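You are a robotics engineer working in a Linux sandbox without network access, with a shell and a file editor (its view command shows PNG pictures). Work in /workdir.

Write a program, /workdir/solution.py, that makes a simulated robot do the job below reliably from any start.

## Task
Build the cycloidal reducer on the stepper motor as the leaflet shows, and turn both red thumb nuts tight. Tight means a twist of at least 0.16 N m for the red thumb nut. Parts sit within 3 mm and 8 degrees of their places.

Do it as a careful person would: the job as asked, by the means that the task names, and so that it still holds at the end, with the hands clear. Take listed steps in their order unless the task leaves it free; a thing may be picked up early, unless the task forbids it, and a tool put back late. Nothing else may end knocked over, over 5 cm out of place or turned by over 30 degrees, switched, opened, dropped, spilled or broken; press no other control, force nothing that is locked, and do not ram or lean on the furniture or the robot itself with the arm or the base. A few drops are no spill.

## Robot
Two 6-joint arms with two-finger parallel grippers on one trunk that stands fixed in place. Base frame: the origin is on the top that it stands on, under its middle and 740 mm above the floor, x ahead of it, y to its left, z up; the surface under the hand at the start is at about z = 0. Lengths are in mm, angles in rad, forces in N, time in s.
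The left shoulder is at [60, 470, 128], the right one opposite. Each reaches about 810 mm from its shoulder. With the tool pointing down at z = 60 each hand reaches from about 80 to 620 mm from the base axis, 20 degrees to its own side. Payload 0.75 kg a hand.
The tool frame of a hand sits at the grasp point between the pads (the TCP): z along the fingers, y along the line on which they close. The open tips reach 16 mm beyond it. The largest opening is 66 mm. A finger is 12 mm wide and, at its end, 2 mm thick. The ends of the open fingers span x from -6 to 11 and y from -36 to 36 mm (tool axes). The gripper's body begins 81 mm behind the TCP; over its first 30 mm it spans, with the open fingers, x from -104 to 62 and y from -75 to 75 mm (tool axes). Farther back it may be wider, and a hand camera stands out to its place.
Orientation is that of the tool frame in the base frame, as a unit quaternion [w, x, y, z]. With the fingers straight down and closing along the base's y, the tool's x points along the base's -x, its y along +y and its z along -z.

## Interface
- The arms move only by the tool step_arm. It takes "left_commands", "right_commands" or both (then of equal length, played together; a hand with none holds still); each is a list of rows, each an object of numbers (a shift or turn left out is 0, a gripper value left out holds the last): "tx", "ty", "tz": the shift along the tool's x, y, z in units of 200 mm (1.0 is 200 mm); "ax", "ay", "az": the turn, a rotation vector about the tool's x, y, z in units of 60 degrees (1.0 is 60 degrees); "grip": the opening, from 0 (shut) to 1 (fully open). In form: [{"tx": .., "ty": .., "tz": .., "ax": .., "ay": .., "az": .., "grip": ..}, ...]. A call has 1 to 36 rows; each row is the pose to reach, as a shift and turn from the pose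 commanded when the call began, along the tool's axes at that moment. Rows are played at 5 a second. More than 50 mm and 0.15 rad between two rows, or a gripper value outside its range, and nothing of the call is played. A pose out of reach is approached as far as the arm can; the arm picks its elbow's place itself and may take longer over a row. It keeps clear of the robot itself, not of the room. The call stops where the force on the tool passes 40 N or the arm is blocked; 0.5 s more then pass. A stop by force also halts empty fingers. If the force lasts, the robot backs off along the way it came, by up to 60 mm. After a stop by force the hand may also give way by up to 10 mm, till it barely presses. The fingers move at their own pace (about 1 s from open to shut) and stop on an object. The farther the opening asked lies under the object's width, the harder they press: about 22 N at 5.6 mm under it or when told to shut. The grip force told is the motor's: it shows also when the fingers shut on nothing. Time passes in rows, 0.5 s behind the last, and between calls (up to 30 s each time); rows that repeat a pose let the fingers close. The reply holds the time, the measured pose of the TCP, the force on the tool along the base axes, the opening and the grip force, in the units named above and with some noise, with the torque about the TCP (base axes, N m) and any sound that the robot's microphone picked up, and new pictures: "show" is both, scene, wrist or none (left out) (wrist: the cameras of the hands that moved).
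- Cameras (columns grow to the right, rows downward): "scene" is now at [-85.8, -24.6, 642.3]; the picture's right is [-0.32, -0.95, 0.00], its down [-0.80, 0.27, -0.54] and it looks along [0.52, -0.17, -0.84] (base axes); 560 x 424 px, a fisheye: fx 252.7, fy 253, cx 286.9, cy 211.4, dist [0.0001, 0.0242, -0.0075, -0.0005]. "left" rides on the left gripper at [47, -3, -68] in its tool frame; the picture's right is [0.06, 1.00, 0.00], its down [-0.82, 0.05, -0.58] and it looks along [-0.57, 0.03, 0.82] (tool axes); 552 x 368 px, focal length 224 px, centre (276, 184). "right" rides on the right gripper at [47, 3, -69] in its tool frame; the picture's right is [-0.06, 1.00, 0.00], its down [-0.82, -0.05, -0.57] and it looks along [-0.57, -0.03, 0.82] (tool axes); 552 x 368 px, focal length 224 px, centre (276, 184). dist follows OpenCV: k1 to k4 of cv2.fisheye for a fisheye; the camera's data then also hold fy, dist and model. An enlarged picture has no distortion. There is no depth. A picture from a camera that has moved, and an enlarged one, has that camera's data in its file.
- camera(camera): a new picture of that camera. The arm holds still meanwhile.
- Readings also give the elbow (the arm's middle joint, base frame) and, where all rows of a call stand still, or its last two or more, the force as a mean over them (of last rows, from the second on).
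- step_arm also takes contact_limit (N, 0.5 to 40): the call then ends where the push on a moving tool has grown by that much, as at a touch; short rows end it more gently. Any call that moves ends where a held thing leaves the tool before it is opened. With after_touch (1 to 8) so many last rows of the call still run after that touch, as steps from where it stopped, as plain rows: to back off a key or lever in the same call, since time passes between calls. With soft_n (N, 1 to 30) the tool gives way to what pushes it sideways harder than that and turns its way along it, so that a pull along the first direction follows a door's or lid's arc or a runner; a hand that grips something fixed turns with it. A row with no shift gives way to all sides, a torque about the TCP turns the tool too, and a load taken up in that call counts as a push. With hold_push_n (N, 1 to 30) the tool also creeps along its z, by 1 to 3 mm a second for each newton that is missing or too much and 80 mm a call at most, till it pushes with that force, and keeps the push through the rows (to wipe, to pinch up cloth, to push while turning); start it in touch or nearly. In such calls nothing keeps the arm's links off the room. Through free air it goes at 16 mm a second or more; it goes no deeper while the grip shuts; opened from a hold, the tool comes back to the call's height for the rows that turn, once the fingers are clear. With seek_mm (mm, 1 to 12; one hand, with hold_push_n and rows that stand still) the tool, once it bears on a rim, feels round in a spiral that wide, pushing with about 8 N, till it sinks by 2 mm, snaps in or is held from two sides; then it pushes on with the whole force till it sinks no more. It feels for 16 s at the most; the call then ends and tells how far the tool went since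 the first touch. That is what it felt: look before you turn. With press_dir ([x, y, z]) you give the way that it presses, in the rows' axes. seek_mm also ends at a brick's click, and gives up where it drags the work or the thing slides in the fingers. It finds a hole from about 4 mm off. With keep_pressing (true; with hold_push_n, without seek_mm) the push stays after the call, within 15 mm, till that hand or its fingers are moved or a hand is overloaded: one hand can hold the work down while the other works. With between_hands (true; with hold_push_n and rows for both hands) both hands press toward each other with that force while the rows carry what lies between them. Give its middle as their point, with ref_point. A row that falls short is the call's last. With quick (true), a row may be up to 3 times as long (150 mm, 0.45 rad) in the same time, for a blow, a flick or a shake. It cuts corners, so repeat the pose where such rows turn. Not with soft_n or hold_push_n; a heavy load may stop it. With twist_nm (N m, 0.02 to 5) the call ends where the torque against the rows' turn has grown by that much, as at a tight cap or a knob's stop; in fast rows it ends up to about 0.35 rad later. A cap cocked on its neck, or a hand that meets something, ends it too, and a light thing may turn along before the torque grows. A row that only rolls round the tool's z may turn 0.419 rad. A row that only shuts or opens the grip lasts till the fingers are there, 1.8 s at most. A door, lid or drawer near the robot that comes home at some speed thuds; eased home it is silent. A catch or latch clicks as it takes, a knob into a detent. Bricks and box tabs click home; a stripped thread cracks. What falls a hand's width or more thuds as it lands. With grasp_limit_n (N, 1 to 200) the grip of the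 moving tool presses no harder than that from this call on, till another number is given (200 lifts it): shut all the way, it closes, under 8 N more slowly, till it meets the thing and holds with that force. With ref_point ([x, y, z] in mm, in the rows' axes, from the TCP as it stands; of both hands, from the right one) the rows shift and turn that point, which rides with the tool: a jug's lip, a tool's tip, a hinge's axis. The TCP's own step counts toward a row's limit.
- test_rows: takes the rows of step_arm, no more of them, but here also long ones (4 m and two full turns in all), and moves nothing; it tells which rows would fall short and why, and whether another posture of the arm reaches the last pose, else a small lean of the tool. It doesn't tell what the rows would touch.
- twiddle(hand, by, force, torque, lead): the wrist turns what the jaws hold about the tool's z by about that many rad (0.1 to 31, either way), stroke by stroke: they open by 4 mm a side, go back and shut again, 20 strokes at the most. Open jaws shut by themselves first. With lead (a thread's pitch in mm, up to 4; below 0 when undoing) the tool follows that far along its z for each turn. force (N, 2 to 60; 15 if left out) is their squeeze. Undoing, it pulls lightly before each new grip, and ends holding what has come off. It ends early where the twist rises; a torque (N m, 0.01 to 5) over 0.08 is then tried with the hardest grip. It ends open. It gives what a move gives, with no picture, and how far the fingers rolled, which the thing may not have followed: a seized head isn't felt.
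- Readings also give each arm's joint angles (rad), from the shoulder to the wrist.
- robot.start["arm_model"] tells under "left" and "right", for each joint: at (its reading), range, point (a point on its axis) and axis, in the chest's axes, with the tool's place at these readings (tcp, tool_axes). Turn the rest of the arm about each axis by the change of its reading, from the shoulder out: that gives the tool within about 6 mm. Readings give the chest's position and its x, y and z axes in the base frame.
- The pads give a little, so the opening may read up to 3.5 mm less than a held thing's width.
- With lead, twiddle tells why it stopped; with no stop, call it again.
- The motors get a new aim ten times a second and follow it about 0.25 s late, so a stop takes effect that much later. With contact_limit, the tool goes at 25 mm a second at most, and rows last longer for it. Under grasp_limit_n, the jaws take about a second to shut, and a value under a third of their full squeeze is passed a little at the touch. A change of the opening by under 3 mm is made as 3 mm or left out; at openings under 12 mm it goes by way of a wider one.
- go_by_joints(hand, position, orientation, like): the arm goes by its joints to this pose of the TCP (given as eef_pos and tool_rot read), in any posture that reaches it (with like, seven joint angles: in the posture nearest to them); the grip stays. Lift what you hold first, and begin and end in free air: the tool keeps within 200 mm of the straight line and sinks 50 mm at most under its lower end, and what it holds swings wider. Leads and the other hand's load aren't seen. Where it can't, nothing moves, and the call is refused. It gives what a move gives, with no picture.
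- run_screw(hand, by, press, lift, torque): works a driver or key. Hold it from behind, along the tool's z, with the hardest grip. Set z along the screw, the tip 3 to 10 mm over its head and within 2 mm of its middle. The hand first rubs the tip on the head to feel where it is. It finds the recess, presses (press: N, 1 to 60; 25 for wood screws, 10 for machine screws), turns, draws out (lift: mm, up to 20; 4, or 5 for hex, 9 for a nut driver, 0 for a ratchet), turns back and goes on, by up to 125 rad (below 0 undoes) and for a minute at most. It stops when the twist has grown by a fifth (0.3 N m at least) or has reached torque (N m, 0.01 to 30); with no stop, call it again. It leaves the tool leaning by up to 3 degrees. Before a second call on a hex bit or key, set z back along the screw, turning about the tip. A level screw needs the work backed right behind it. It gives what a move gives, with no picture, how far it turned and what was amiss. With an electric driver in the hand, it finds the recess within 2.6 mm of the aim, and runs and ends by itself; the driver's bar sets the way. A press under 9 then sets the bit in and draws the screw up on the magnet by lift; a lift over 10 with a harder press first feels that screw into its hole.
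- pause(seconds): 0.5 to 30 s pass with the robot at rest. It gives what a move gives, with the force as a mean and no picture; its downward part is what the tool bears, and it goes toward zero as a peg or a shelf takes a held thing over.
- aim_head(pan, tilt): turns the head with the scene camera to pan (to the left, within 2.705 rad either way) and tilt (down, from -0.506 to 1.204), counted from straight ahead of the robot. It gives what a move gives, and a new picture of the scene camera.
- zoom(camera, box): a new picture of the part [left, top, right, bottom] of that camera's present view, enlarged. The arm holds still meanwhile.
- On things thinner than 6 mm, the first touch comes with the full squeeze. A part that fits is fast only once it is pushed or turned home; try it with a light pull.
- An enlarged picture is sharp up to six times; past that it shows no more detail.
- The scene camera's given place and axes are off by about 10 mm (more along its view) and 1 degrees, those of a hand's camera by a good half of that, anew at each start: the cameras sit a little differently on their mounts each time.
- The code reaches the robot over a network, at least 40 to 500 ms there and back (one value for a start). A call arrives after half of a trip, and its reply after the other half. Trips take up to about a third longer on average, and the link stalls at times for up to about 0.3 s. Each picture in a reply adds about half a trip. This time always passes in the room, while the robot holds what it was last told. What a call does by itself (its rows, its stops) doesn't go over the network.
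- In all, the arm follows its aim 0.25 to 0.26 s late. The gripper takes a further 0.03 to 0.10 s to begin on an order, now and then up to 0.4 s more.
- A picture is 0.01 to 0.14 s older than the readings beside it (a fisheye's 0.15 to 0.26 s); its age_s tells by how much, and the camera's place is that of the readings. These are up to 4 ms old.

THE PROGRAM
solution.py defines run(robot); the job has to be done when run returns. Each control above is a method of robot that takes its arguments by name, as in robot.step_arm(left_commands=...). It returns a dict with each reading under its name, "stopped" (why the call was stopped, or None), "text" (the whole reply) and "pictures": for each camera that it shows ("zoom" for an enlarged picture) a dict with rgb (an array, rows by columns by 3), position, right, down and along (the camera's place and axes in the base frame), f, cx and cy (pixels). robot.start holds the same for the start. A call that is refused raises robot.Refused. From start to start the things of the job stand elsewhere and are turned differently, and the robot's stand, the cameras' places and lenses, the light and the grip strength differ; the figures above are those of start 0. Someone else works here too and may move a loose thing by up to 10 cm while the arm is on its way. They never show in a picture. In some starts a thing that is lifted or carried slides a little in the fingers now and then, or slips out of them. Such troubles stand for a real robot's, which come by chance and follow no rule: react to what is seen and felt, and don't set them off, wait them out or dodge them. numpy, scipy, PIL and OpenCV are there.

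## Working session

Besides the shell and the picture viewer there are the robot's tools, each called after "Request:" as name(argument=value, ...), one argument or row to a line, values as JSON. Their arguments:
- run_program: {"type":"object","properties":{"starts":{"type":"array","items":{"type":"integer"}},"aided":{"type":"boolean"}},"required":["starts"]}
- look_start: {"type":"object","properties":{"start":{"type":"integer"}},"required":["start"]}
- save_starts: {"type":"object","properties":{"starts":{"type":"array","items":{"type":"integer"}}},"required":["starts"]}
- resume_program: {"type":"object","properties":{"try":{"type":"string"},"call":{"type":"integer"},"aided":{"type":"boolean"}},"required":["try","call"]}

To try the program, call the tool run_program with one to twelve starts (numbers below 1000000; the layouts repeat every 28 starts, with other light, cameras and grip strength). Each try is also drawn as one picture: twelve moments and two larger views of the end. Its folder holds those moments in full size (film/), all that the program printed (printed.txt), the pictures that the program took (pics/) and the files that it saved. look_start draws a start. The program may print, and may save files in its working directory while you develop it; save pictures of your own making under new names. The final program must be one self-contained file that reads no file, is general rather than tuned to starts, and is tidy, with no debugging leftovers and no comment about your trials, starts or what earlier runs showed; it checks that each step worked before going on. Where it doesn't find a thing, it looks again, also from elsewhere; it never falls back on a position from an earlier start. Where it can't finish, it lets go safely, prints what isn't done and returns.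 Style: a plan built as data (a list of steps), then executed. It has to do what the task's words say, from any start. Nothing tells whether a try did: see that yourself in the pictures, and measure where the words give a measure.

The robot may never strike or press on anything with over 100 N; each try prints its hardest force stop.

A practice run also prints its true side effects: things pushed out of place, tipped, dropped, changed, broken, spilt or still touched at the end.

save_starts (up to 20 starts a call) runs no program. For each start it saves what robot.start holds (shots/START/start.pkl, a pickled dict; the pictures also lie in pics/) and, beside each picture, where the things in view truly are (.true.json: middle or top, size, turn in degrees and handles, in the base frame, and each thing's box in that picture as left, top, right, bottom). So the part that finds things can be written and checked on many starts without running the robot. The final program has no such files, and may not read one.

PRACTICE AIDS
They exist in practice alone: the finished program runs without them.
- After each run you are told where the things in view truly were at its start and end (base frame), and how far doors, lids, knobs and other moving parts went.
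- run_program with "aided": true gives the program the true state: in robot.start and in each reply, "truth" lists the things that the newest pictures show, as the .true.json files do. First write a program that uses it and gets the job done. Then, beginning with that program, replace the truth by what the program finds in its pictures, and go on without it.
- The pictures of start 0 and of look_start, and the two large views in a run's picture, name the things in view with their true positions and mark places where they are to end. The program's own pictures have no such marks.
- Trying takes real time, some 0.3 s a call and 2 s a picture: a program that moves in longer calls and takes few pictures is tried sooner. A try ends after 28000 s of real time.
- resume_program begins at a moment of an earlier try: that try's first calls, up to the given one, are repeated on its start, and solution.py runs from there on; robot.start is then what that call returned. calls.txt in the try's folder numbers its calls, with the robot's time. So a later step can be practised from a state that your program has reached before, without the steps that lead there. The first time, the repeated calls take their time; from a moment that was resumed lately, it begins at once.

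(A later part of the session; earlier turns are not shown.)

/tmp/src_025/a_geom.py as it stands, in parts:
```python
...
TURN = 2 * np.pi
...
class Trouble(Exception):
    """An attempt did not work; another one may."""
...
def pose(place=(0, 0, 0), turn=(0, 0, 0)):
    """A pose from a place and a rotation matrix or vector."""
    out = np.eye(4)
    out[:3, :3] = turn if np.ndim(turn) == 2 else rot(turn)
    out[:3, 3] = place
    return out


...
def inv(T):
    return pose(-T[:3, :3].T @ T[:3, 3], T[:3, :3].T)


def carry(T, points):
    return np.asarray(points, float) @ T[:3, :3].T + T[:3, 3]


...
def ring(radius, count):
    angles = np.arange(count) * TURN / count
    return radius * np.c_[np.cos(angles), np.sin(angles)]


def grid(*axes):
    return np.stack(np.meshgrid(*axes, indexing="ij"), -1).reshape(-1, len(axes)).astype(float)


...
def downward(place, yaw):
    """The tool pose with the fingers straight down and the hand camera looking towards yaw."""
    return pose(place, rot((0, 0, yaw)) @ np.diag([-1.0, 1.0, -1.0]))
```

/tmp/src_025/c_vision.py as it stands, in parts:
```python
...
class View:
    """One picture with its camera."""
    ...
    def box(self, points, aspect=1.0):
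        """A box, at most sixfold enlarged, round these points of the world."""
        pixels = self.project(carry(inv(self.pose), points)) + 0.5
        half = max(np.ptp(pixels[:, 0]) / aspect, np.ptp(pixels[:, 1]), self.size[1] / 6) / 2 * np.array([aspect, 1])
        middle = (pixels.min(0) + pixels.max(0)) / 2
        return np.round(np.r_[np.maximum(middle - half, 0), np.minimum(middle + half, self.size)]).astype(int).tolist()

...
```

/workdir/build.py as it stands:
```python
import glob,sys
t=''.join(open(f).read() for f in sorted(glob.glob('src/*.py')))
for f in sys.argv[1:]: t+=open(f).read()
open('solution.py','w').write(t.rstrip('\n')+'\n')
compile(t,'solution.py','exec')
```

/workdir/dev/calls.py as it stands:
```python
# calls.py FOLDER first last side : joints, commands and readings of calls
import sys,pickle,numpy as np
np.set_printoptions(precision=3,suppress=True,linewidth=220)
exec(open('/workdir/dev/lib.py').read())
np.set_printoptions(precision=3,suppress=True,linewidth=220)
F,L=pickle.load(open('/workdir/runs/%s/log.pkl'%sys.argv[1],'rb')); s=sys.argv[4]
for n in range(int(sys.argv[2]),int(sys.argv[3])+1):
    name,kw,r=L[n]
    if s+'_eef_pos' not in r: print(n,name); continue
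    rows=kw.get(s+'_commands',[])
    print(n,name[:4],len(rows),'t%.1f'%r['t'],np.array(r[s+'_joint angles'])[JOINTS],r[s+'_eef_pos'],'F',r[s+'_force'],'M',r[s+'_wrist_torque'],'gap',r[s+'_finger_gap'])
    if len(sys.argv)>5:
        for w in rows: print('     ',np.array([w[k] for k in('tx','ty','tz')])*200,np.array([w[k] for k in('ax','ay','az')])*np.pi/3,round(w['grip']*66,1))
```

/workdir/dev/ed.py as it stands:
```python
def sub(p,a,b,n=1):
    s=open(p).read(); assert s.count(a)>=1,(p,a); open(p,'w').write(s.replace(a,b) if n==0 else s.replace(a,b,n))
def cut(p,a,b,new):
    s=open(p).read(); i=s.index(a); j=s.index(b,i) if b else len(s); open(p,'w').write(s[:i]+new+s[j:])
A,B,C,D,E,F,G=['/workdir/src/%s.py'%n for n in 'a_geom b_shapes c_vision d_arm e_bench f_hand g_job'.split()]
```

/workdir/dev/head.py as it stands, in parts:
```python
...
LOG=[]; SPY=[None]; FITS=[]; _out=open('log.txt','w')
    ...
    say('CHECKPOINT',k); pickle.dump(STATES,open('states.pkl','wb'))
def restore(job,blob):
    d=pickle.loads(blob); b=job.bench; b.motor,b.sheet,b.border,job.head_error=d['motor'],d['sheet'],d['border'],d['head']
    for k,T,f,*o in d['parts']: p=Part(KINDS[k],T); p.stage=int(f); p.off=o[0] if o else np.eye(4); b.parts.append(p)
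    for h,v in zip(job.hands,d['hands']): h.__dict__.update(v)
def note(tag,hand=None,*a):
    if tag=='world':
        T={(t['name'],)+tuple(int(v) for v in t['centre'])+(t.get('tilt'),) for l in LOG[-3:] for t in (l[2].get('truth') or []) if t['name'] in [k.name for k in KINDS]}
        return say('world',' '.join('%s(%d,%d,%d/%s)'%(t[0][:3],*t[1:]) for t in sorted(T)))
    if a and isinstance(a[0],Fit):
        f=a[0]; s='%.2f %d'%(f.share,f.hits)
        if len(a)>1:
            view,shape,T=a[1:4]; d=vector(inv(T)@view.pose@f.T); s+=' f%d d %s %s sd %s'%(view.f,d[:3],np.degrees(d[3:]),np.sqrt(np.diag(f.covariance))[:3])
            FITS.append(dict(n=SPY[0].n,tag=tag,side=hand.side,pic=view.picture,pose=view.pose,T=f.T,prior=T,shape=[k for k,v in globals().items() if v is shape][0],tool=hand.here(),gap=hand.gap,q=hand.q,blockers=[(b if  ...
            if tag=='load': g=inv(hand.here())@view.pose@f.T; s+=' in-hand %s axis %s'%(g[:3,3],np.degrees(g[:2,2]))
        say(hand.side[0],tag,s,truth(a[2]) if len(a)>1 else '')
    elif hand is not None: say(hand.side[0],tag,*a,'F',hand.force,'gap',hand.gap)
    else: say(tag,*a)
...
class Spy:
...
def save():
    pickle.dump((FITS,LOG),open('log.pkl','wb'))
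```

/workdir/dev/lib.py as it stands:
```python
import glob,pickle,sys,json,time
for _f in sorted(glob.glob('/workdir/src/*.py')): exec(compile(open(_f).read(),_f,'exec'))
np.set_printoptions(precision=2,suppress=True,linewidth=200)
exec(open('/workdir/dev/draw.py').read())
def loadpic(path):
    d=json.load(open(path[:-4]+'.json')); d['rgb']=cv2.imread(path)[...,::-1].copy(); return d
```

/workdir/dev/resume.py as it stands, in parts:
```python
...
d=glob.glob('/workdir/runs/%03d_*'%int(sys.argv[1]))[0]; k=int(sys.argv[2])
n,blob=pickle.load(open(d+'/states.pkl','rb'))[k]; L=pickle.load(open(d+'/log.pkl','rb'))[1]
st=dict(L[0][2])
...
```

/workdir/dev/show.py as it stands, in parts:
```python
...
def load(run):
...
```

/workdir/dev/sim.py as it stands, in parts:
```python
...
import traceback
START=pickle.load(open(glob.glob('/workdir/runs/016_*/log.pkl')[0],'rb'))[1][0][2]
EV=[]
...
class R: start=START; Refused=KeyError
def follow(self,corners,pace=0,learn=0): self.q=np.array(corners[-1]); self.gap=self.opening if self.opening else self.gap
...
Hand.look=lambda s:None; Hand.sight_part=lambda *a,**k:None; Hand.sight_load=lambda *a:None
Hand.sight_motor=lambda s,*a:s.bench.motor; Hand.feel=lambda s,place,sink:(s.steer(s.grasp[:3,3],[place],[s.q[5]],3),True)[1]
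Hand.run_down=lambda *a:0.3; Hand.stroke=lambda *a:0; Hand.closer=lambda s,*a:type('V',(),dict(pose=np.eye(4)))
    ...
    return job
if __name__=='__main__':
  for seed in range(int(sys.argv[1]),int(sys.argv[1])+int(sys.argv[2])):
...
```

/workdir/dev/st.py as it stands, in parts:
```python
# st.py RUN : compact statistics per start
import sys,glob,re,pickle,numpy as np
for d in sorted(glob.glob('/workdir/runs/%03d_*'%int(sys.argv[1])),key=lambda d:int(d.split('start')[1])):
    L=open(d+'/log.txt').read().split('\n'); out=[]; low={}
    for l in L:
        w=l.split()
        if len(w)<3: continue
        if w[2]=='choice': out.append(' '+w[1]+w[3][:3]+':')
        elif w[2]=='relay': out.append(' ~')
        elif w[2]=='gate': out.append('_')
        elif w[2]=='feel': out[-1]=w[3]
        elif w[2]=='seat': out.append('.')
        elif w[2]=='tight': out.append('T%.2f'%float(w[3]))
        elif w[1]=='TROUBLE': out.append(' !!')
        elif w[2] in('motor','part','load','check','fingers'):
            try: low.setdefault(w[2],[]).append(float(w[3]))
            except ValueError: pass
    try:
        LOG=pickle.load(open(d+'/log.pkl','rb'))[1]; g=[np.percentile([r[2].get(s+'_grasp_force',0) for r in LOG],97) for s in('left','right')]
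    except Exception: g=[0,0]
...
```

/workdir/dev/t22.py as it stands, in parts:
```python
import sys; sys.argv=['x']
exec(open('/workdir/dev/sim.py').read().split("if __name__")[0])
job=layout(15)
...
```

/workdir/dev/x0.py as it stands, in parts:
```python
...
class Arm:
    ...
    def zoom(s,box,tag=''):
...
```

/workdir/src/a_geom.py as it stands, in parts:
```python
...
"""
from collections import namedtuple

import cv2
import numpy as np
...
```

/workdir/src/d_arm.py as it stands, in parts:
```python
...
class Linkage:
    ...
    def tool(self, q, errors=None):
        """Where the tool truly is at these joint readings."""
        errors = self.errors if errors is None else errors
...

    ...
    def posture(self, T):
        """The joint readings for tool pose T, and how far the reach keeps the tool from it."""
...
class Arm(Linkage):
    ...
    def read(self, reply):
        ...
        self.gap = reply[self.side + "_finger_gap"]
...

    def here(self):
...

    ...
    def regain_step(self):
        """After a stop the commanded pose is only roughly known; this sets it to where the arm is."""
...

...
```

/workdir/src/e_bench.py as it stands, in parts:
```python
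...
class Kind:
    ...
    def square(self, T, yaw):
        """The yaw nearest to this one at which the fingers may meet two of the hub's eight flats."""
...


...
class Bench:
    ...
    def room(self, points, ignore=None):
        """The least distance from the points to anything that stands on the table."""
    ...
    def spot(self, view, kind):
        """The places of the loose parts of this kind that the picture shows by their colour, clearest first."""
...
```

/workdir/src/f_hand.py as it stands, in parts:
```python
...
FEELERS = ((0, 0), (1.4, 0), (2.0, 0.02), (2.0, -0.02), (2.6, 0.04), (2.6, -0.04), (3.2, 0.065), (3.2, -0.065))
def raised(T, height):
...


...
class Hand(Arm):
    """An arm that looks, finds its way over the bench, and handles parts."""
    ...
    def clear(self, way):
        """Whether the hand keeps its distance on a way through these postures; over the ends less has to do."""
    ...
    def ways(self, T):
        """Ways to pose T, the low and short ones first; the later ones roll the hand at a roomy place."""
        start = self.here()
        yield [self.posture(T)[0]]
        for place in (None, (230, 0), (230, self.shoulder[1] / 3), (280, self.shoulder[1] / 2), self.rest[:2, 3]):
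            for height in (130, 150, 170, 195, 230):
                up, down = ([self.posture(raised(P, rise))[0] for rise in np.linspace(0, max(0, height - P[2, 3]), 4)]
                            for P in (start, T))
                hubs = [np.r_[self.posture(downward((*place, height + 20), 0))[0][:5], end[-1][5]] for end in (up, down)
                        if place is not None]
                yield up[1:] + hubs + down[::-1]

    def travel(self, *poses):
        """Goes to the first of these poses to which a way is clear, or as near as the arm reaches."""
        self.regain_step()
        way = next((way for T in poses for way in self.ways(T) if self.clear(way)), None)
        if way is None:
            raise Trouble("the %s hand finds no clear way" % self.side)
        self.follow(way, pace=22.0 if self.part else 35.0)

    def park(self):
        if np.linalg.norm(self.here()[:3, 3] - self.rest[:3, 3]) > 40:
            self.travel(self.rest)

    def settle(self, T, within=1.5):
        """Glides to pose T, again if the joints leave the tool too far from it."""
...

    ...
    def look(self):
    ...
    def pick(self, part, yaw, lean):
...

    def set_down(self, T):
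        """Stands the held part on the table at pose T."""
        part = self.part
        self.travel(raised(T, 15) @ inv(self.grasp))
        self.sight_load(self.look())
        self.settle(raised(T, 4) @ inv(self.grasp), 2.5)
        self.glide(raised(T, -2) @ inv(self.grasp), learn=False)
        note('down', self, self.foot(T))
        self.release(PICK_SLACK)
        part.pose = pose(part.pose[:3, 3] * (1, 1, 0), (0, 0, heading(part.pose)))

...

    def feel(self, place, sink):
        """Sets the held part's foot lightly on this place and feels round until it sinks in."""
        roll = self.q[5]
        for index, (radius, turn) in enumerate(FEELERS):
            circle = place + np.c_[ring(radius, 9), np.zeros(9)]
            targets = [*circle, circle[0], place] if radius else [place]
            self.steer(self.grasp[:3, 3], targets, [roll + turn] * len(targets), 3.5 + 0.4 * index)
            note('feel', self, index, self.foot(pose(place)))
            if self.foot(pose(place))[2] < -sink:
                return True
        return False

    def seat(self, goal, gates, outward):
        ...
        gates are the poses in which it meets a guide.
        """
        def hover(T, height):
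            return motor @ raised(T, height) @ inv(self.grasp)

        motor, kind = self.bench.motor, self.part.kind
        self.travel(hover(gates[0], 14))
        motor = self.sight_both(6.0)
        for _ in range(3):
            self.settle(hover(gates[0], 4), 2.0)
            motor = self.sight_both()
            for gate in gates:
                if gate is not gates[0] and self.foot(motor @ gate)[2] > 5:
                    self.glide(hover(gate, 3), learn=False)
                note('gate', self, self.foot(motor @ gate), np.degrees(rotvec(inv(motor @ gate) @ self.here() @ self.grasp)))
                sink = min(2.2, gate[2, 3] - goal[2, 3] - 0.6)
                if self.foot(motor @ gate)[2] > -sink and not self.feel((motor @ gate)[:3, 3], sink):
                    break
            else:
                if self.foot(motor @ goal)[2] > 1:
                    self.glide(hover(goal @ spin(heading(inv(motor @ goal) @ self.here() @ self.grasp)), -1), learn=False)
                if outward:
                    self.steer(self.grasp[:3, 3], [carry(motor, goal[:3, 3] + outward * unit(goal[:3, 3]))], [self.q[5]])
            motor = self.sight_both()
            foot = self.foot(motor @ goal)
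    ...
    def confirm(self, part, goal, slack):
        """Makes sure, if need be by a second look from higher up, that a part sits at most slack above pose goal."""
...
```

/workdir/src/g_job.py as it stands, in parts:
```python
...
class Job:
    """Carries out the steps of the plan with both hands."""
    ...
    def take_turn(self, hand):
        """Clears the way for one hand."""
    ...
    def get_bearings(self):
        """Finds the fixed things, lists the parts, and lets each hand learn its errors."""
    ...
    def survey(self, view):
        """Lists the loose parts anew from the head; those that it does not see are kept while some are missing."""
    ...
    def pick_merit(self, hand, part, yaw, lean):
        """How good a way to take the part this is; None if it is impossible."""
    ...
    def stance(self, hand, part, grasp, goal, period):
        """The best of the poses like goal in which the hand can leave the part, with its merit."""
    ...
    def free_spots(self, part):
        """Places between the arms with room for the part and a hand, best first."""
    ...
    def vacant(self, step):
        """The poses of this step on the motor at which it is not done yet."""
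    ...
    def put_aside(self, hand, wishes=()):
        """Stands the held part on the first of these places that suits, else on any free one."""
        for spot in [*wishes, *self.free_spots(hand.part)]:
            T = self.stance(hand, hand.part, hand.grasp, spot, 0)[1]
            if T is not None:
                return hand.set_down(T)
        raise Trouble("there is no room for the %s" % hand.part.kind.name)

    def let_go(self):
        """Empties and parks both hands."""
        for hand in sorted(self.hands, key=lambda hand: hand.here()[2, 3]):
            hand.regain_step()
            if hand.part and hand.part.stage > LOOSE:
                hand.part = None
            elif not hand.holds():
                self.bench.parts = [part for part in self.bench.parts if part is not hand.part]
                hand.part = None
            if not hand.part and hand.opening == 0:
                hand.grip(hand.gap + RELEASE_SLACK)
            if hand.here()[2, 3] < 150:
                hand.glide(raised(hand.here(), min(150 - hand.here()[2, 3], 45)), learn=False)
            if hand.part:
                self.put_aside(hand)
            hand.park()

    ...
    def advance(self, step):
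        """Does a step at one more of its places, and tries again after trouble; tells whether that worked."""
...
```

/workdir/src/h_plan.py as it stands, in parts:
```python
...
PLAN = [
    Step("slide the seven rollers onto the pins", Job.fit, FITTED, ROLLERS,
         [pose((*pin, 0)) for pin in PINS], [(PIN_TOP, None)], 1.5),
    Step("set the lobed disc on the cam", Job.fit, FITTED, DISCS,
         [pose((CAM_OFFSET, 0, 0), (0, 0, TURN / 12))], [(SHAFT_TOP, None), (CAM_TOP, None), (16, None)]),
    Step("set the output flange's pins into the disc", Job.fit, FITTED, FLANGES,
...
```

Request:
run_program(
  starts=[4,6,7,8],
  aided=true,
)

```text
start 4: the program ran to its end; ended at 1321 s after 789 calls; force stops 0; side effects: none; picture: runs/026_start4/film.png
truly, at the start (base frame, mm): roller middle [190.0, 192.0, 8.0], turned 153.0 degrees; roller middle [404.0, 188.0, 8.0], turned -10.0 degrees; roller middle [302.0, 143.0, 8.0], turned 109.0 degrees; roller middle [222.0, -40.0, 8.0], turned 11.0 degrees; lobed disc middle [427.0, -14.0, 10.0], turned -91.0 degrees; output flange middle [438.0, 121.0, 24.0], turned -150.0 degrees; cover middle [398.0, -158.0, 8.0], turned -90.0 degrees; red thumb nut middle [154.0, -26.0, 7.0], turned 170.0 degrees; red thumb nut middle [262.0, -25.0, 7.0], turned 38.0 degrees; brass thumb nut middle [315.0, 375.0, 7.0], turned 90.0 degrees; brass thumb nut middle [255.0, 375.0, 7.0], turned 90.0 degrees; toothed rack middle [320.0, 476.0, 16.0], turned 86.0 degrees; cover plate middle [405.0, 475.0, 9.0], turned -2.0 degrees; toothed rack middle [244.0, 475.0, 16.0], turned -87.0 degrees; leaflet middle [611.0, -36.0, 133.0], turned -87.0 degrees
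truly, at the end (base frame, mm): roller middle [321.0, 58.0, 68.0], turned -88.0 degrees; roller middle [354.0, -9.0, 68.0], turned 61.0 degrees; roller middle [295.0, 37.0, 68.0], turned -158.0 degrees; roller middle [354.0, 50.0, 68.0], turned -159.0 degrees; roller middle [368.0, 20.0, 68.0], turned 68.0 degrees; roller middle [321.0, -17.0, 68.0], turned -110.0 degrees; roller middle [295.0, 4.0, 68.0], turned 143.0 degrees; lobed disc middle [333.0, 21.0, 70.0], turned 120.0 degrees; output flange middle [330.0, 20.0, 87.0], turned -178.0 degrees; cover middle [331.0, 19.0, 94.0], turned -90.0 degrees; red thumb nut middle [330.0, 76.0, 97.0], turned -61.0 degrees; red thumb nut middle [330.0, -36.0, 97.0], turned -62.0 degrees; brass thumb nut middle [315.0, 375.0, 7.0], turned 90.0 degrees; brass thumb nut middle [255.0, 375.0, 7.0], turned 90.0 degrees; toothed rack middle [320.0, 476.0, 16.0], turned 86.0 degrees; toothed rack middle [244.0, 475.0, 16.0], turned -87.0 degrees

start 6: the program ran to its end; ended at 1417 s after 737 calls; force stops 0; side effects: none; picture: runs/026_start6/film.png
truly, at the start (base frame, mm): roller middle [374.0, 325.0, 8.0], turned -15.0 degrees; roller middle [427.0, -56.0, 8.0], turned -39.0 degrees; roller middle [391.0, 91.0, 8.0], turned 124.0 degrees; roller middle [247.0, 6.0, 8.0], turned -112.0 degrees; roller middle [305.0, 145.0, 8.0], turned 13.0 degrees; roller middle [373.0, -83.0, 8.0], turned 105.0 degrees; lobed disc middle [401.0, 177.0, 10.0], turned 21.0 degrees; output flange middle [105.0, -37.0, 24.0], turned -16.0 degrees; cover middle [308.0, -356.0, 8.0], turned -73.0 degrees; red thumb nut middle [76.0, -206.0, 7.0], turned -127.0 degrees; red thumb nut middle [243.0, 43.0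, 7.0], turned -171.0 degrees; leaflet middle [577.0, -52.0, 133.0], turned -95.0 degrees; brass thumb nut middle [315.0, 375.0, 7.0], turned 90.0 degrees; brass thumb nut middle [255.0, 375.0, 7.0], turned 90.0 degrees; toothed rack middle [321.0, 475.0, 16.0], turned 86.0 degrees
truly, at the end (base frame, mm): roller middle [353.0, 50.0, 68.0], turned 90.0 degrees; roller middle [295.0, 36.0, 68.0], turned 98.0 degrees; roller middle [321.0, -17.0, 68.0], turned 172.0 degrees; roller middle [354.0, -10.0, 68.0], turned 172.0 degrees; roller middle [321.0, 57.0, 68.0], turned -98.0 degrees; roller middle [368.0, 20.0, 68.0], turned 65.0 degrees; roller middle [295.0, 3.0, 68.0], turned 179.0 degrees; lobed disc middle [332.0, 20.0, 70.0], turned 60.0 degrees; output flange middle [330.0, 19.0, 87.0], turned -61.0 degrees; cover middle [330.0, 19.0, 94.0], turned 90.0 degrees; red thumb nut middle [330.0, 76.0, 97.0], turned 120.0 degrees; red thumb nut middle [330.0, -36.0, 97.0], turned -46.0 degrees; brass thumb nut middle [255.0, 375.0, 7.0], turned 90.0 degrees; brass thumb nut middle [315.0, 375.0, 7.0], turned 90.0 degrees; toothed rack middle [321.0, 475.0, 16.0], turned 86.0 degrees; toothed rack middle [245.0, 474.0, 16.0], turned -87.0 degrees

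start 7: the program ran to its end; ended at 1275 s after 784 calls; force stops 0; side effects: none; picture: runs/026_start7/film.png
truly, at the start (base frame, mm): roller middle [281.0, 90.0, 8.0], turned -18.0 degrees; roller middle [305.0, 270.0, 8.0], turned -106.0 degrees; roller middle [267.0, 162.0, 8.0], turned 115.0 degrees; roller middle [206.0, 19.0, 8.0], turned 100.0 degrees; roller middle [408.0, -17.0, 8.0], turned 1.0 degrees; roller middle [239.0, 52.0, 8.0], turned -4.0 degrees; lobed disc middle [342.0, 184.0, 10.0], turned -67.0 degrees; output flange middle [227.0, -62.0, 24.0], turned 169.0 degrees; cover middle [374.0, -245.0, 8.0], turned 114.0 degrees; red thumb nut middle [62.0, -133.0, 7.0], turned 15.0 degrees; red thumb nut middle [244.0, -240.0, 7.0], turned 19.0 degrees; brass thumb nut middle [255.0, 325.0, 7.0], turned 90.0 degrees; brass thumb nut middle [315.0, 325.0, 7.0], turned 90.0 degrees; leaflet middle [609.0, -80.0, 133.0], turned -90.0 degrees; toothed rack middle [321.0, 425.0, 16.0], turned 86.0 degrees
truly, at the end (base frame, mm): roller middle [353.0, -60.0, 68.0], turned -22.0 degrees; roller middle [321.0, 7.0, 68.0], turned -5.0 degrees; roller middle [296.0, -13.0, 68.0], turned -21.0 degrees; roller middle [296.0, -47.0, 68.0], turned -156.0 degrees; roller middle [354.0, 0.0, 68.0], turned -131.0 degrees; roller middle [368.0, -30.0, 68.0], turned 2.0 degrees; roller middle [322.0, -68.0, 68.0], turned 176.0 degrees; lobed disc middle [333.0, -30.0, 70.0], turned 60.0 degrees; output flange middle [330.0, -30.0, 87.0], turned -120.0 degrees; cover middle [331.0, -29.0, 94.0], turned 90.0 degrees; red thumb nut middle [330.0, 26.0, 97.0], turned -166.0 degrees; red thumb nut middle [330.0, -86.0, 97.0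], turned 133.0 degrees; toothed rack middle [321.0, 425.0, 16.0], turned 86.0 degrees; toothed rack middle [245.0, 424.0, 16.0], turned -87.0 degrees; brass thumb nut middle [315.0, 325.0, 7.0], turned 90.0 degrees; brass thumb nut middle [255.0, 325.0, 7.0], turned 90.0 degrees

start 8: the program ran to its end; ended at 1199 s after 703 calls; force stops 0; side effects: none; picture: runs/026_start8/film.png
truly, at the start (base frame, mm): roller middle [285.0, 217.0, 8.0], turned -3.0 degrees; roller middle [400.0, 119.0, 8.0], turned 116.0 degrees; roller middle [403.0, 162.0, 8.0], turned 10.0 degrees; lobed disc middle [187.0, 181.0, 10.0], turned -96.0 degrees; output flange middle [151.0, -155.0, 24.0], turned -62.0 degrees; cover middle [334.0, -153.0, 8.0], turned -96.0 degrees; red thumb nut middle [202.0, -249.0, 7.0], turned 113.0 degrees; red thumb nut middle [424.0, -39.0, 7.0], turned -89.0 degrees; leaflet middle [557.0, -19.0, 133.0], turned -88.0 degrees; brass thumb nut middle [265.0, 375.0, 7.0], turned 90.0 degrees; brass thumb nut middle [205.0, 375.0, 7.0], turned 90.0 degrees; toothed rack middle [271.0, 475.0, 16.0], turned 86.0 degrees; cover plate middle [355.0, 475.0, 9.0], turned -2.0 degrees
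truly, at the end (base frame, mm): roller middle [246.0, 36.0, 68.0], turned -174.0 degrees; roller middle [246.0, 4.0, 68.0], turned -155.0 degrees; roller middle [272.0, 57.0, 68.0], turned 20.0 degrees; roller middle [304.0, -10.0, 68.0], turned -16.0 degrees; roller middle [318.0, 20.0, 68.0], turned 142.0 degrees; roller middle [304.0, 50.0, 68.0], turned 100.0 degrees; roller middle [271.0, -17.0, 68.0], turned 82.0 degrees; lobed disc middle [283.0, 20.0, 70.0], turned -60.0 degrees; output flange middle [280.0, 20.0, 87.0], turned -120.0 degrees; cover middle [280.0, 20.0, 94.0], turned -89.0 degrees; red thumb nut middle [280.0, -36.0, 97.0], turned -120.0 degrees; red thumb nut middle [280.0, 76.0, 97.0], turned 102.0 degrees; toothed rack middle [271.0, 475.0, 16.0], turned 86.0 degrees; brass thumb nut middle [265.0, 375.0, 7.0], turned 90.0 degrees; brass thumb nut middle [205.0, 375.0, 7.0], turned 90.0 degrees; cover plate middle [355.0, 475.0, 9.0], turned -2.0 degrees
```

```bash
cd /workdir
python3 dev/st.py 26; grep -E "TROUBLE|STOPPED|TEXT" runs/026_*/log.txt | cut -c10-200; python3 dev/t23.py 26; grep -h " round " runs/026_*/log.txt | awk '{printf "%.2f ",$4}'; echo; grep -h regrip runs/026_*/log.txt | wc -l;  grep -h "regrip" runs/026_start6/log.txt | head -30 | sed -E 's/ +/ /g' | cut -c1-50 | paste - - -
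```

```text
026_start4  lrol:1. lrol:0. lrol:1. lrol:1. lrol:0. rrol:0. ~ rrol:1. ~ !! ~ llob:01_. lout:10. ~ lcov:7.0_0. lred:0. ~ rred:0. ltur:T0.26 rtur:T0.26 | grip 33 33 m0.75 f0.99 p0.11 l0.76 c0.76
026_start6  lrol:0. lrol:0. lrol:0. rrol:1. rrol:0. lrol:0. rrol:1. llob:000. lout:00. ~ lcov:101. ~ lred:0. ~ rred:0. ltur:T0.29 rtur:T0.28 | grip 33 33 m0.73 f0.98 p0.70 l0.77 c0.74
026_start7  rrol:0. lrol: !! lrol:1. lrol:0. rrol:0. rrol:0. rrol:1. ~ !! !! rrol:0. ~ rlob:01_. rout:00. rcov:000. rred:0. ~ lred:0. rtur:T0.29 ltur:T0.27 | grip 33 33 m0.73 f0.97 p0.13 l0.68 c0.72
026_start8  lrol:0. lrol:0. lrol:0. rrol:1. lrol:0. lrol: !! lrol:1. lrol:0. llob:00_. rout:00. rcov:7.000. rred:0. ~ lred:0. ltur:T0.29 rtur:T0.29 | grip 33 33 m0.62 f0.99 p0.17 l0.74 c0.73
start4/log.txt:[257] TROUBLE the lobed disc is not where it was
start7/log.txt:[59] TROUBLE the roller is not where it was
start7/log.txt:[221] TROUBLE the left hand finds no clear way
start7/log.txt:[222] TROUBLE the left hand finds no clear way
start8/log.txt:[173] TROUBLE the roller is not where it was
/026_start4 [104] rol slide [-0.1  0.   2. ] [-0.8 -0.2] 0.83
/026_start4 [161] rol slide [-0.1  0.1  2. ] [-0.3 -0. ] 0.82
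/026_start4 [431] red slide [-0.   0.1  2.7] [-0.3 -0.6] 0.99
/026_start7 [227] rol slide [-1.   0.   2.6] [-0.8  0.5] 0.88
rol 30 partz -0.0+-1.0 loaddz 0.4+-0.5 fit -0.08 0.44 res 0.53 z 19.6..23.5 x -0.1..4.3
lob 6 partz -1.2+-0.9 loaddz 0.1+-0.3 fit -0.11 -0.07 res 0.24 z 27.9..30.7 x 1.3..5.6
out 4 partz 0.0+-0.3 loaddz -0.0+-0.8 fit -2.66 0.10 res 0.23 z 48.0..50.9 x 2.2..4.0
cov 6 partz 0.3+-1.1 loaddz -0.1+-0.7 fit -0.02 -0.06 res 0.68 z 21.8..22.9 x 1.5..2.5
red 13 partz -0.7+-0.9 loaddz 0.6+-0.4 fit -0.20 0.51 res 0.31 z 17.6..21.7 x 0.8..4.0
0.26 0.26 0.29 0.28 0.23 0.29 0.27 0.29 0.29 
168
[454] l regrip [ 1.04 -0.58 1.04] F [-0.1 1.5 1.7]	[455] l regrip [-0.46 0.46 -1.32] F [-2.6 5.2 0.3]	[469] l regrip [ 0.36 -1.46 2. ] F [-2.7 2.7 0.4] 
[470] l regrip [ 0.42 -0.76 1.41] F [ 2. -3.2 2.8]	[471] l regrip [ 0.8 -1.31 1.4 ] F [ 0.8 -1.4 3.7]	[472] l regrip [-0.94 1.23 -3.44] F [-4.2 6.5 -0.7
[473] l regrip [ 0.42 0.01 -1.46] F [ 3.5 -3.1 -1.	[487] l regrip [0.34 0.28 0.32] F [-0.5 0.2 3.3] g	[501] l regrip [-0.48 0.32 -1.1 ] F [-2. 3.6 1.4] 
[515] l regrip [ 0.33 0.54 -0.8 ] F [-2.5 5.3 0. ]	[529] l regrip [ 0.17 -0.39 -2.14] F [-4.3 4.8 0.4	[530] l regrip [-0.71 0.89 -2.1 ] F [ 0.6 -1.5 -2.
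[531] l regrip [-0.35 1.13 -2.1 ] F [-0.2 -1.2 -3.	[532] l regrip [ 0.53 -0.16 0.54] F [ 3.5 -6.1 -1.	[547] l regrip [ 0.86 -0.32 0.64] F [-1.7 1.9 2.1]
[556] l regrip [ 0.89 0.77 -0.31] F [-3.5 4.2 0.7]	[565] l regrip [ 0.51 -1.39 1.86] F [-1.2 1.8 3. ]	[566] l regrip [ 0.65 -0.43 -0.65] F [ 1.9 -2.9 2.
[575] l regrip [ 0.88 -1.09 1.85] F [0.4 1. 2.6] g	[576] l regrip [-0.11 0.34 -0.51] F [-2.6 5.3 0.7]	[594] r regrip [ 0.49 0.71 -0.16] F [1.2 1.7 2.8] 
[608] r regrip [-0.24 0.39 0.72] F [-1.6 -3.8 1.1]	[622] r regrip [ 0.71 -0.2 -1.95] F [-4.3 -8.1 -0.	[623] r regrip [-1.53 -0.64 -1.94] F [ 0.7 -0.1 -4
[624] r regrip [-1. 0.22 -0.34] F [-0.4 0. -3. ] g	[638] r regrip [1.14 1.76 2.01] F [-2.2 -3.6 2. ] 	[639] r regrip [-0.36 0.17 -0.54] F [-5.7 -8.5 -1.
[653] r regrip [-0.81 -0.57 -0.19] F [-4.4 -8. -0.	[667] r regrip [0.79 0.79 1.09] F [-3. -4.2 0.9] g	[668] r regrip [-0.32 -0.63 -2.45] F [-3.8 -6.7 -0
```

```bash
cd /workdir && f() { sed -E 's/ sd \[[^]]*\]//; s/ +/ /g; s/\[ /[/g' | cut -c1-${1:-160}; }; awk '/CHECKPOINT 6/,/CHECKPOINT 7/' runs/026_start7/log.txt | f 140 | head -24; for s in 4 8; do awk '/choice cover/,/CHECKPOINT 10/' runs/026_start$s/log.txt | grep -v -E " part | motor " | f 150; grep check runs/026_start$s/log.txt | sed -n 9p | f; done
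```

```text
[209] CHECKPOINT 6
[209] l relay roller [99.16 -54.07] 4.974188368183839 -0.3 [195. 0.] F [5.1 -1.7 3.4] gap 21.2
[212] l part 0.91 201 f223 d [-0.57 -0.25 -3.33] [-0.05 -0.03 0. ] 
[213] l part 0.77 171 f1326 d [0.08 0.3 -0.09] [0.39 -0.01 -0. ] 
[215] l part 0.90 199 f223 d [-0.14 -0.56 -1.32] [-0.11 -0.05 0. ] 
[216] l part 0.81 177 f1341 d [-0.3 0.33 2.69] [-0.1 0.1 0. ] 
[218] l grasp [1.53 0.01 19.63] F [-0.6 1. 4.8] gap 11.3
[221] l load 0.77 129 f1341 d [-0.23 0.46 0.24] [0.06 0.06 0. ] in-hand [2.09 -0.1 19.55] axis [17. -0.06] 
[221] TROUBLE the left hand finds no clear way
[222] TROUBLE the left hand finds no clear way
[227] l load 0.88 143 f1326 d [0.04 -0.2 -2.74] [0.68 0.66 0. ] in-hand [1.08 -0.1 22.1 ] axis [16.2 0.41] 
[229] l down [0.14 0.46 -0.16] F [-0.4 0.5 5.3] gap 11.1
[236] parts rol(196,0) lob(339,173) out(225,-71) red(64,-144) red(246,-251) cov(373,-252)
[236] world cov(374,-245,8/0) lob(342,184,10/0) out(227,-62,24/0) red(62,-133,7/0) red(244,-240,7/0) rol(195,10,8/0) rol(296,-47,68/0) rol(2
[236] r choice roller [196.39 0.34] 1.3089969389957472 F [5.2 3.1 4.1] gap 21.2
[238] r part 0.88 197 f223 d [0.68 0.48 -3.2 ] [-0.02 -0.02 -0. ] 
[239] r part 0.65 146 f1326 d [0.28 0.27 -1.44] [-0.42 -0.14 -0. ] 
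[241] r part 0.92 208 f223 d [0.22 1.48 -1.83] [-0.08 -0.02 -0. ] 
[242] r part 0.67 152 f1341 d [0.37 0.35 -1.22] [-0.32 -0.24 0. ] 
[247] r grasp [0.87 -0.01 21.85] F [3.2 9.9 0.1] gap 11.8
[250] r load 0.77 105 f1341 d [-0.12 -0.77 0.32] [-0.2 -0.31 0. ] in-hand [1.64 -0.08 21.53] axis [0.05 0.42] 
[252] r motor 0.93 172 f223 d [0.74 -0.05 0.22] [-0.02 -0.29 0.02] 
[253] r load 0.73 101 f1341 d [0.07 -0.14 0.37] [0.17 0.12 0. ] in-hand [1.76 -0.18 21.16] axis [0.19 0.25] 
[255] r motor 0.92 144 f223 d [-0.01 -0.05 0.12] [0.06 -0.11 0.08] 
[374] l choice cover [150.58 89.86] 5.372271406934116 F [4.9 -1.4 4.2] gap 31.7
[384] l grasp [1.75 0.01 23.04] F [-0.9 -1.1 4.5] gap 34.3
[387] l load 0.78 330 f380 d [0.09 0.37 0.19] [0.17 -0.18 -0.49] in-hand [1.53 0.32 22.85] axis [0.3 -0.16] T:c17/0
[391] l load 0.83 353 f380 d [-0. -0.29 0.03] [-0.08 0.04 0.18] in-hand [1.65 0.05 22.82] axis [0.24 -0.1 ] T:c-90/1
[395] l load 0.85 361 f382 d [-0.15 0. -0.02] [-0.07 0.06 -0.01] in-hand [1.79 0.11 22.84] axis [0.16 -0.06] T:c-90/0
[395] l gate [-0.45 -1.5 3.31] [-0.15 -0.04 0.28] F [5.2 -9.3 -0.2] gap 34.3
[396] l feel 0 [0.7 0.5 -0.38] F [-1.5 2. 7.6] gap 34.3
[397] l feel 1 [-0.4 0.18 -0.24] F [-6.4 8.9 2.7] gap 34.3
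[398] l feel 2 [-0.06 -0.44 -0.47] F [2.8 -3.9 11.2] gap 34.3
[399] l feel 3 [0.02 -0.54 -0.47] F [3.9 -7.7 12.2] gap 34.3
[400] l feel 4 [-0.39 -1.09 -0.77] F [1.8 -3.8 11.6] gap 34.3
[401] l feel 5 [-0.14 0.77 -0.46] F [2.1 -3.3 12.4] gap 34.3
[402] l feel 6 [-0.02 0.35 -0.77] F [2.1 -3.4 12.8] gap 34.3
[403] l feel 7 [0.57 0.63 0.13] F [1.4 -3.7 12. ] gap 34.3
[405] l load 0.86 362 f379 d [0.3 0.04 -0.12] [0.09 -0.41 -0.1 ] in-hand [1.49 0.03 22.96] axis [0.57 0.01] T:c-86/1
[405] l seat [0.74 -0.11 23.16] F [1.4 -3.7 12. ] gap 34.3
[408] l load 0.87 369 f380 d [-0.22 0. 0.07] [0.09 -0.04 0. ] in-hand [1.7 0.12 22.88] axis [0.65 -0.05] T:c-86/1
[411] l load 0.84 356 f379 d [0.12 -0.09 -0.02] [-0.07 0.01 -0.01] in-hand [1.63 -0.01 22.91] axis [0.61 0.01] T:c-90/1
[411] l gate [0.01 -1.23 3.61] [-0.04 0. 0.04] F [8.8 -15.6 0.6] gap 34.3
[412] l feel 0 [-0.83 1.79 -8.47] F [-4.7 9.5 -2.1] gap 34.3
[412] l gate [0.83 -1.79 -4.47] [-1.03 -0.7 -0.13] F [-4.7 9.5 -2.1] gap 34.3
[412] l gate [0.62 -1.95 3.63] [-1.03 -0.7 -0.13] F [-4.7 9.5 -2.1] gap 34.3
[413] l feel 0 [-0.41 0.71 -9.03] F [-5.7 11.8 -2.4] gap 34.3
[416] l load 0.84 274 f380 d [-0.03 0.07 0.1 ] [0.25 -0.08 -0.17] in-hand [1.63 0.07 22.8 ] axis [0.78 -0.19] T:c-90/0
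[416] l seat [-0.51 0.94 0.46] F [8. -14.4 0.3] gap 34.3
[420] l check 0.82 295 f449 d [-0.8 0.58 0.11] [-0.35 -0.72 0.11] T:c-90/0
[420] l radial 0.98 F [-0.8 -0.1 -3.9] gap 46.4
[420] CHECKPOINT 10
[352] l check 0.89 374 f646 d [0.03 0. -1.07] [-0.3 0.08 -0. ] T:o-179/0
[296] r choice cover [335.67 -162.81] 1.065309744891945 F [-6.2 -16.3 -3.7] gap 31.7
[304] r grasp [1.16 -0.01 22.55] F [-3.6 -4.3 3. ] gap 34.4
[307] r load 0.84 308 f341 d [0.53 0.84 -0.21] [-0.3 -0.04 -0.24] in-hand [2.14 0.15 22.76] axis [0.51 -0.08] T:c-96/1
[310] r load 0.90 337 f337 d [0.09 0.24 -0.02] [0.34 0.14 -0.19] in-hand [2.4 0.15 22.79] axis [0.25 0.18] T:c-90/0
[315] r load 0.87 324 f337 d [-0.04 -0.16 0.2 ] [-0.1 -0.09 0.06] in-hand [2.23 0.17 22.59] axis [0.31 0.06] T:c-90/1
[315] r gate [-0.39 -0.56 5.88] [0.02 -0.2 -0.07] F [-1.3 -0.4 -5.8] gap 34.4
[316] r feel 0 [1.16 0.17 0.65] F [-4.5 -9.1 3.8] gap 34.4
[317] r feel 1 [0.2 0.19 0.02] F [-1.1 -2.5 7.8] gap 34.4
[318] r feel 2 [0.11 0.14 -0.15] F [-4.1 -7.5 5.5] gap 34.4
[319] r feel 3 [-0.7 0.77 -0.45] F [1.3 4. 12.1] gap 34.4
[320] r feel 4 [-0.76 0.92 0.49] F [-0.4 -1.1 9.5] gap 34.4
[321] r feel 5 [-0.52 0.96 0.6 ] F [4.2 10. 14.8] gap 34.4
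[322] r feel 6 [-0.31 -0.09 0.04] F [-4.9 -11.4 6.5] gap 34.4
[323] r feel 7 [-0.38 0.06 -0.14] F [-0.4 1.9 12.7] gap 34.4
[325] r load 0.88 331 f337 d [0.04 0.17 -0.2 ] [-0.04 -0.11 0.01] in-hand [2.41 0.14 22.8 ] axis [0.31 -0.06] T:c-86/2
[325] r seat [0.15 0.17 23.4 ] F [-0.4 1.9 12.7] gap 34.4
[328] r load 0.86 324 f337 d [-0.13 -0.01 -0.06] [0.31 0.24 -0.18] in-hand [2.35 0.03 22.85] axis [0.11 0.28] T:c-86/3
[334] r load 0.88 325 f337 d [0.08 -0.1 0.14] [-0.33 -0.3 0.31] in-hand [2.28 0.14 22.72] axis [0.29 -0.13] T:c-90/0
[334] r gate [1.19 0.15 4.79] [-0.57 -0.23 0.61] F [3. 6.6 -2.8] gap 34.4
[335] r feel 0 [0.23 0.52 -3.37] F [-6.7 -14.5 -4.4] gap 34.4
[335] r gate [-0.23 -0.53 0.63] [0.17 -0.12 0.65] F [-6.7 -14.5 -4.4] gap 34.4
[336] r feel 0 [-0.16 -0.34 -5.76] F [-6.2 -15.2 -5.1] gap 34.4
[336] r gate [0.03 -0.14 2.34] [1.17 -0.57 0.76] F [-6.2 -15.2 -5.1] gap 34.4
[337] r feel 0 [-0.23 0.76 -4.05] F [-0.2 -1.6 1.4] gap 34.4
[340] r load 0.83 225 f337 d [-0.07 -0.15 -0.04] [-1.31 0.19 0.08] in-hand [2.11 0.14 22.76] axis [1.58 -0.45] T:c-89/1
[340] r seat [-0.23 0.15 0.87] F [7.7 16.7 1.4] gap 34.4
[344] r check 0.87 266 f407 d [-0.17 0.55 0.44] [-0.59 0.3 0.82] T:c-89/0
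[344] r radial 0.58 F [-6. -14.9 -4.2] gap 46.3
[344] CHECKPOINT 10
[296] r check 0.85 335 f579 d [0.11 0.52 -0.19] [0.21 0.28 0. ] T:o-120/0
```

```bash
cd /workdir && cat > dev/t24.py <<'E'
# replay planning from a checkpoint: t24.py FOLDER K
import sys; A=sys.argv[1:]; sys.argv=['x']
exec(open('/workdir/dev/sim.py').read().split("if __name__")[0])
d='/workdir/runs/'+A[0]; n,blob=pickle.load(open(d+'/states.pkl','rb'))[int(A[1])]; L=pickle.load(open(d+'/log.pkl','rb'))[1]
R.start=L[0][2]
job=Job(R); s=open('/workdir/dev/head.py').read(); exec(s[s.index('def restore'):s.index('def note')]); restore(job,blob)
tr=Hand.travel
def travel(s,*Ts):
    try: tr(s,*Ts)
    except Trouble:
        T=Ts[0]; print(s.side,'from',s.here()[:3,3],s.q.round(2),'to',T[:3,3],s.posture(T))
        body=s.body(); print('start room',s.bench.room(carry(s.here(),body),s.part))
        for way in list(s.ways(T))[::4]:
            out=[]
            for a,b in zip([s.q]+way,way):
                out.append(min((round(float(s.bench.room(carry(s.tool(q),body),s.part)),1),s.tool(q)[:3,3].round().tolist()) for q in np.linspace(a,b,20)))
            print(s.clear(way),min(out),[o[0] for o in out])
        raise
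Hand.travel=travel
try:
    for step in PLAN:
        while job.vacant(step): step.action(job,step)
except Trouble as e: print(e)
print(EV)
E
python3 dev/t24.py 026_start7 6;  python3 dev/calls.py 026_start7 210 226 left | cut -c1-110
```

```text
left from [101.   -60.95  40.55] [-1.5   0.99  0.61 -0.    1.83 -0.18] to [188.84   3.56  35.55] (array([-1.42,  0.42,  1.67,  0.35,  0.86,  2.09]), np.float64(0.0))
start room 16.724556729675072
False (-21.0, [175.0, -26.0, 36.0]) [-21.0]
False (-27.8, [167.0, -16.0, 196.0]) [13.7, -1.9, -15.8, -27.8, 16.4, 16.4, 16.5]
False (-10.5, [98.0, -34.0, 169.0]) [15.8, 3.6, -10.5, -10.5, 56.1, 15.7, 16.6, 16.6, 16.6]
False (-4.3, [99.0, -39.0, 150.0]) [16.7, 7.8, -4.3, -4.3, 104.4, 17.1, 16.7, 16.7, 16.8]
False (2.6, [100.0, -47.0, 130.0]) [16.7, 11.6, 2.6, 2.6, 81.3, 17.1, 16.8, 16.8, 16.9]
False (-24.9, [97.0, -26.0, 224.0]) [10.6, -9.9, -24.9, -24.9, 170.1, 17.1, 16.0, 16.1, 16.2]
False (-15.8, [98.0, -31.0, 192.0]) [13.7, -1.9, -15.8, -15.8, 109.0, 17.1, 16.4, 16.4, 16.5]
the left hand finds no clear way
['~lrol(99,-54)l-0.30>(195,0)']
210 step 0 t267.0 [ 0.248 -0.415  1.841 -0.052  1.707  0.237] [287.3, 422.8, 270.5] F [-0.3, -0.2, 0.3] M [0.0
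211 step 24 t272.5 [1.506 0.988 0.56  0.005 1.883 0.185] [93.1, -55.2, 59.2] F [-1.2, 19.1, 0.8] M [0.11, -0.0
212 camera
213 zoom
214 step 3 t274.3 [1.499 0.991 0.623 0.002 1.81  0.178] [97.5, -56.2, 37.3] F [0.6, -2.2, 3.5] M [0.1, 0.02, 0
215 camera
216 zoom
217 step 3 t276.1 [1.497 1.002 0.653 0.002 1.773 0.176] [98.2, -56.1, 22.8] F [-1.4, -0.6, 2.8] M [0.02, 0.01,
218 step 2 t277.6 [1.497 1.004 0.653 0.002 1.773 0.175] [98.3, -55.8, 21.7] F [-0.6, 1.0, 4.8] M [-0.1, -0.04,
219 step 3 t278.8 [1.496 1.002 0.6   0.    1.831 0.183] [99.1, -55.9, 38.2] F [-0.1, -0.4, -4.6] M [-0.13, 0.0
220 camera
221 zoom
222 step 5 t281.3 [1.496 1.007 0.429 0.002 1.995 0.192] [99.3, -54.3, 86.4] F [-0.6, 1.5, -5.5] M [-0.17, 0.07
223 step 5 t283.2 [1.494 0.918 0.45  0.003 2.061 0.195] [98.7, -40.1, 131.8] F [0.4, -11.3, -1.0] M [-0.18, -0
224 step 24 t288.9 [ 1.237  0.478  1.141 -0.052  1.518 -1.548] [230.4, 9.1, 152.7] F [-0.4, -0.1, -4.3] M [-0.
225 step 17 t292.9 [ 1.417  0.419  1.686 -0.356  0.855 -2.084] [184.8, 8.4, 36.6] F [0.1, -0.2, 3.4] M [0.12, 
226 camera
```

```bash
cd /workdir && cat > /tmp/e.py <<'E'
exec(open('dev/ed.py').read())
sub(F,'for height in (130, 150, 170, 195, 230):','for height in (130, 150, 170, 195, 230, 95, 65):')
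cut(F,'    def travel(','    def park','''    def travel(self, *poses):
        """Goes to the first of these poses to which a way is clear, or as near as the arm reaches; returns its number."""
        self.regain_step()
        for number, T in enumerate(poses):
            way = next(filter(self.clear, self.ways(T)), None)
            if way is not None:
                self.follow(way, pace=22.0 if self.part else 35.0)
                return number
        raise Trouble("the %s hand finds no clear way" % self.side)

''')
sub(F,'''    def set_down(self, T):
        """Stands the held part on the table at pose T."""
        part = self.part
        self.travel(raised(T, 15) @ inv(self.grasp))
''','''    def set_down(self, poses):
        """Stands the held part on the table in the first of these poses to which a way is clear."""
        part = self.part
        T = poses[self.travel(*(raised(T, 15) @ inv(self.grasp) for T in poses))]
''')
cut(G,'        for spot in [*wishes','    def let_go','''        poses = (self.stance(hand, hand.part, hand.grasp, spot, 0)[1] for spot in [*wishes, *self.free_spots(hand.part)])
        hand.set_down(list(islice((T for T in poses if T is not None), 5)))

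''')
sub(A,'from collections import namedtuple\n','from collections import namedtuple\nfrom itertools import islice\n')
sub(F,'def feel(self, place, sink):','def feel(self, place, sink, feelers):')
sub(F,'enumerate(FEELERS)','enumerate(feelers)')
sub(F,'''        for _ in range(3):
            self.settle(hover(gates[0], 4), 2.0)''','''        for patience in (4, 4, 6, 4, 8, 8):
            self.settle(hover(gates[0], 4), 2.0)''')
sub(F,'self.feel((motor @ gate)[:3, 3], sink):','self.feel((motor @ gate)[:3, 3], sink, FEELERS[:patience]):')
sub('dev/sim.py','lambda s,place,sink:','lambda s,place,sink,f:')
E
python3 /tmp/e.py; cat > dev/x8.py <<'E'
def run(robot):
    robot=Spy(robot); job=Job(robot); job.get_bearings(); b=job.bench; rng=np.random.default_rng(1); SHOTS=[]
    def tr(kind,near):
        return min((t for t in LOG[-1][2]['truth'] if t['name']==kind.name),key=lambda t:np.linalg.norm(np.array(t['centre'])[:2]-near[:2]),default=None)
    try:
        for i,part in enumerate(list(b.parts)):
            kind=part.kind
            picks=[(job.pick_merit(h,part,yaw,0),h,yaw) for h in job.hands for yaw in kind.square(part.pose,np.arange(24)*TURN/24)]
            picks=[p for p in picks if p[0] is not None]
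            if not picks: continue
            _,hand,yaw=max(picks,key=lambda p:p[0])
            try:
                job.take_turn(hand); hand.pick(part,yaw,0.0)
                h=(25,60,110)[i%3]; spot=job.free_spots(part)[0]; T=job.stance(hand,part,hand.grasp,spot,0)[1]
                d=ring(20,7)[i%7]; hand.travel(pose((*-d,h))@T@inv(hand.grasp))
                hand.opening=kind.width+8; hand.part=None
                hand.follow([hand.posture(pose((*2*d,0))@hand.here())[0]],22.0); r=robot.pause(seconds=1.5); robot.camera(camera='scene')
                t=tr(kind,spot[:3,3]); print(kind.name,h,spot[:2,3],t and (np.array(t['centre'])-spot[:3,3],t['tilt']),[l for l in LOG[-3][2]['text'].split('\n') if 'ound' in l or 'thud' in l])
                part.pose=pose((*t['centre'][:2],0))
                for k in range(2):
                    hand.travel(downward((*t['centre'][:2],kind.height+55),np.arctan2(t['centre'][1]-hand.shoulder[1],t['centre'][0]-hand.shoulder[0])+1.6*k-0.8))
                    v=hand.look(); tt=tr(kind,part.pose[:3,3]); z=View(robot.zoom(camera=hand.side,box=v.box(np.array(t['centre'])+grid(*[(-kind.radius-6,kind.radius+6)]*3),1.5))['pictures']['zoom']); z.pose=v.pose@inv(v.given)@z.given
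                    SHOTS.append(dict(kind=kind.name,truth=tt,pic=v.picture,pose=v.pose,zpic=z.picture,zpose=z.pose,tool=hand.here(),gap=hand.gap))
            except Trouble as e: print(kind.name,e); job.let_go()
        job.let_go(); v=View(robot.camera(camera='scene')['pictures']['scene']); v.pose=job.head_error@v.given; job.survey(v); note('world')
    except Exception:
        import traceback; print(traceback.format_exc()[-400:])
    pickle.dump(SHOTS,open('shots.pkl','wb')); save()
E
python3 build.py dev/head.py dev/x8.py; (python3 dev/sim.py 100 60 > /tmp/sim1.txt 2>&1 &)
```

```text
(no output)
```

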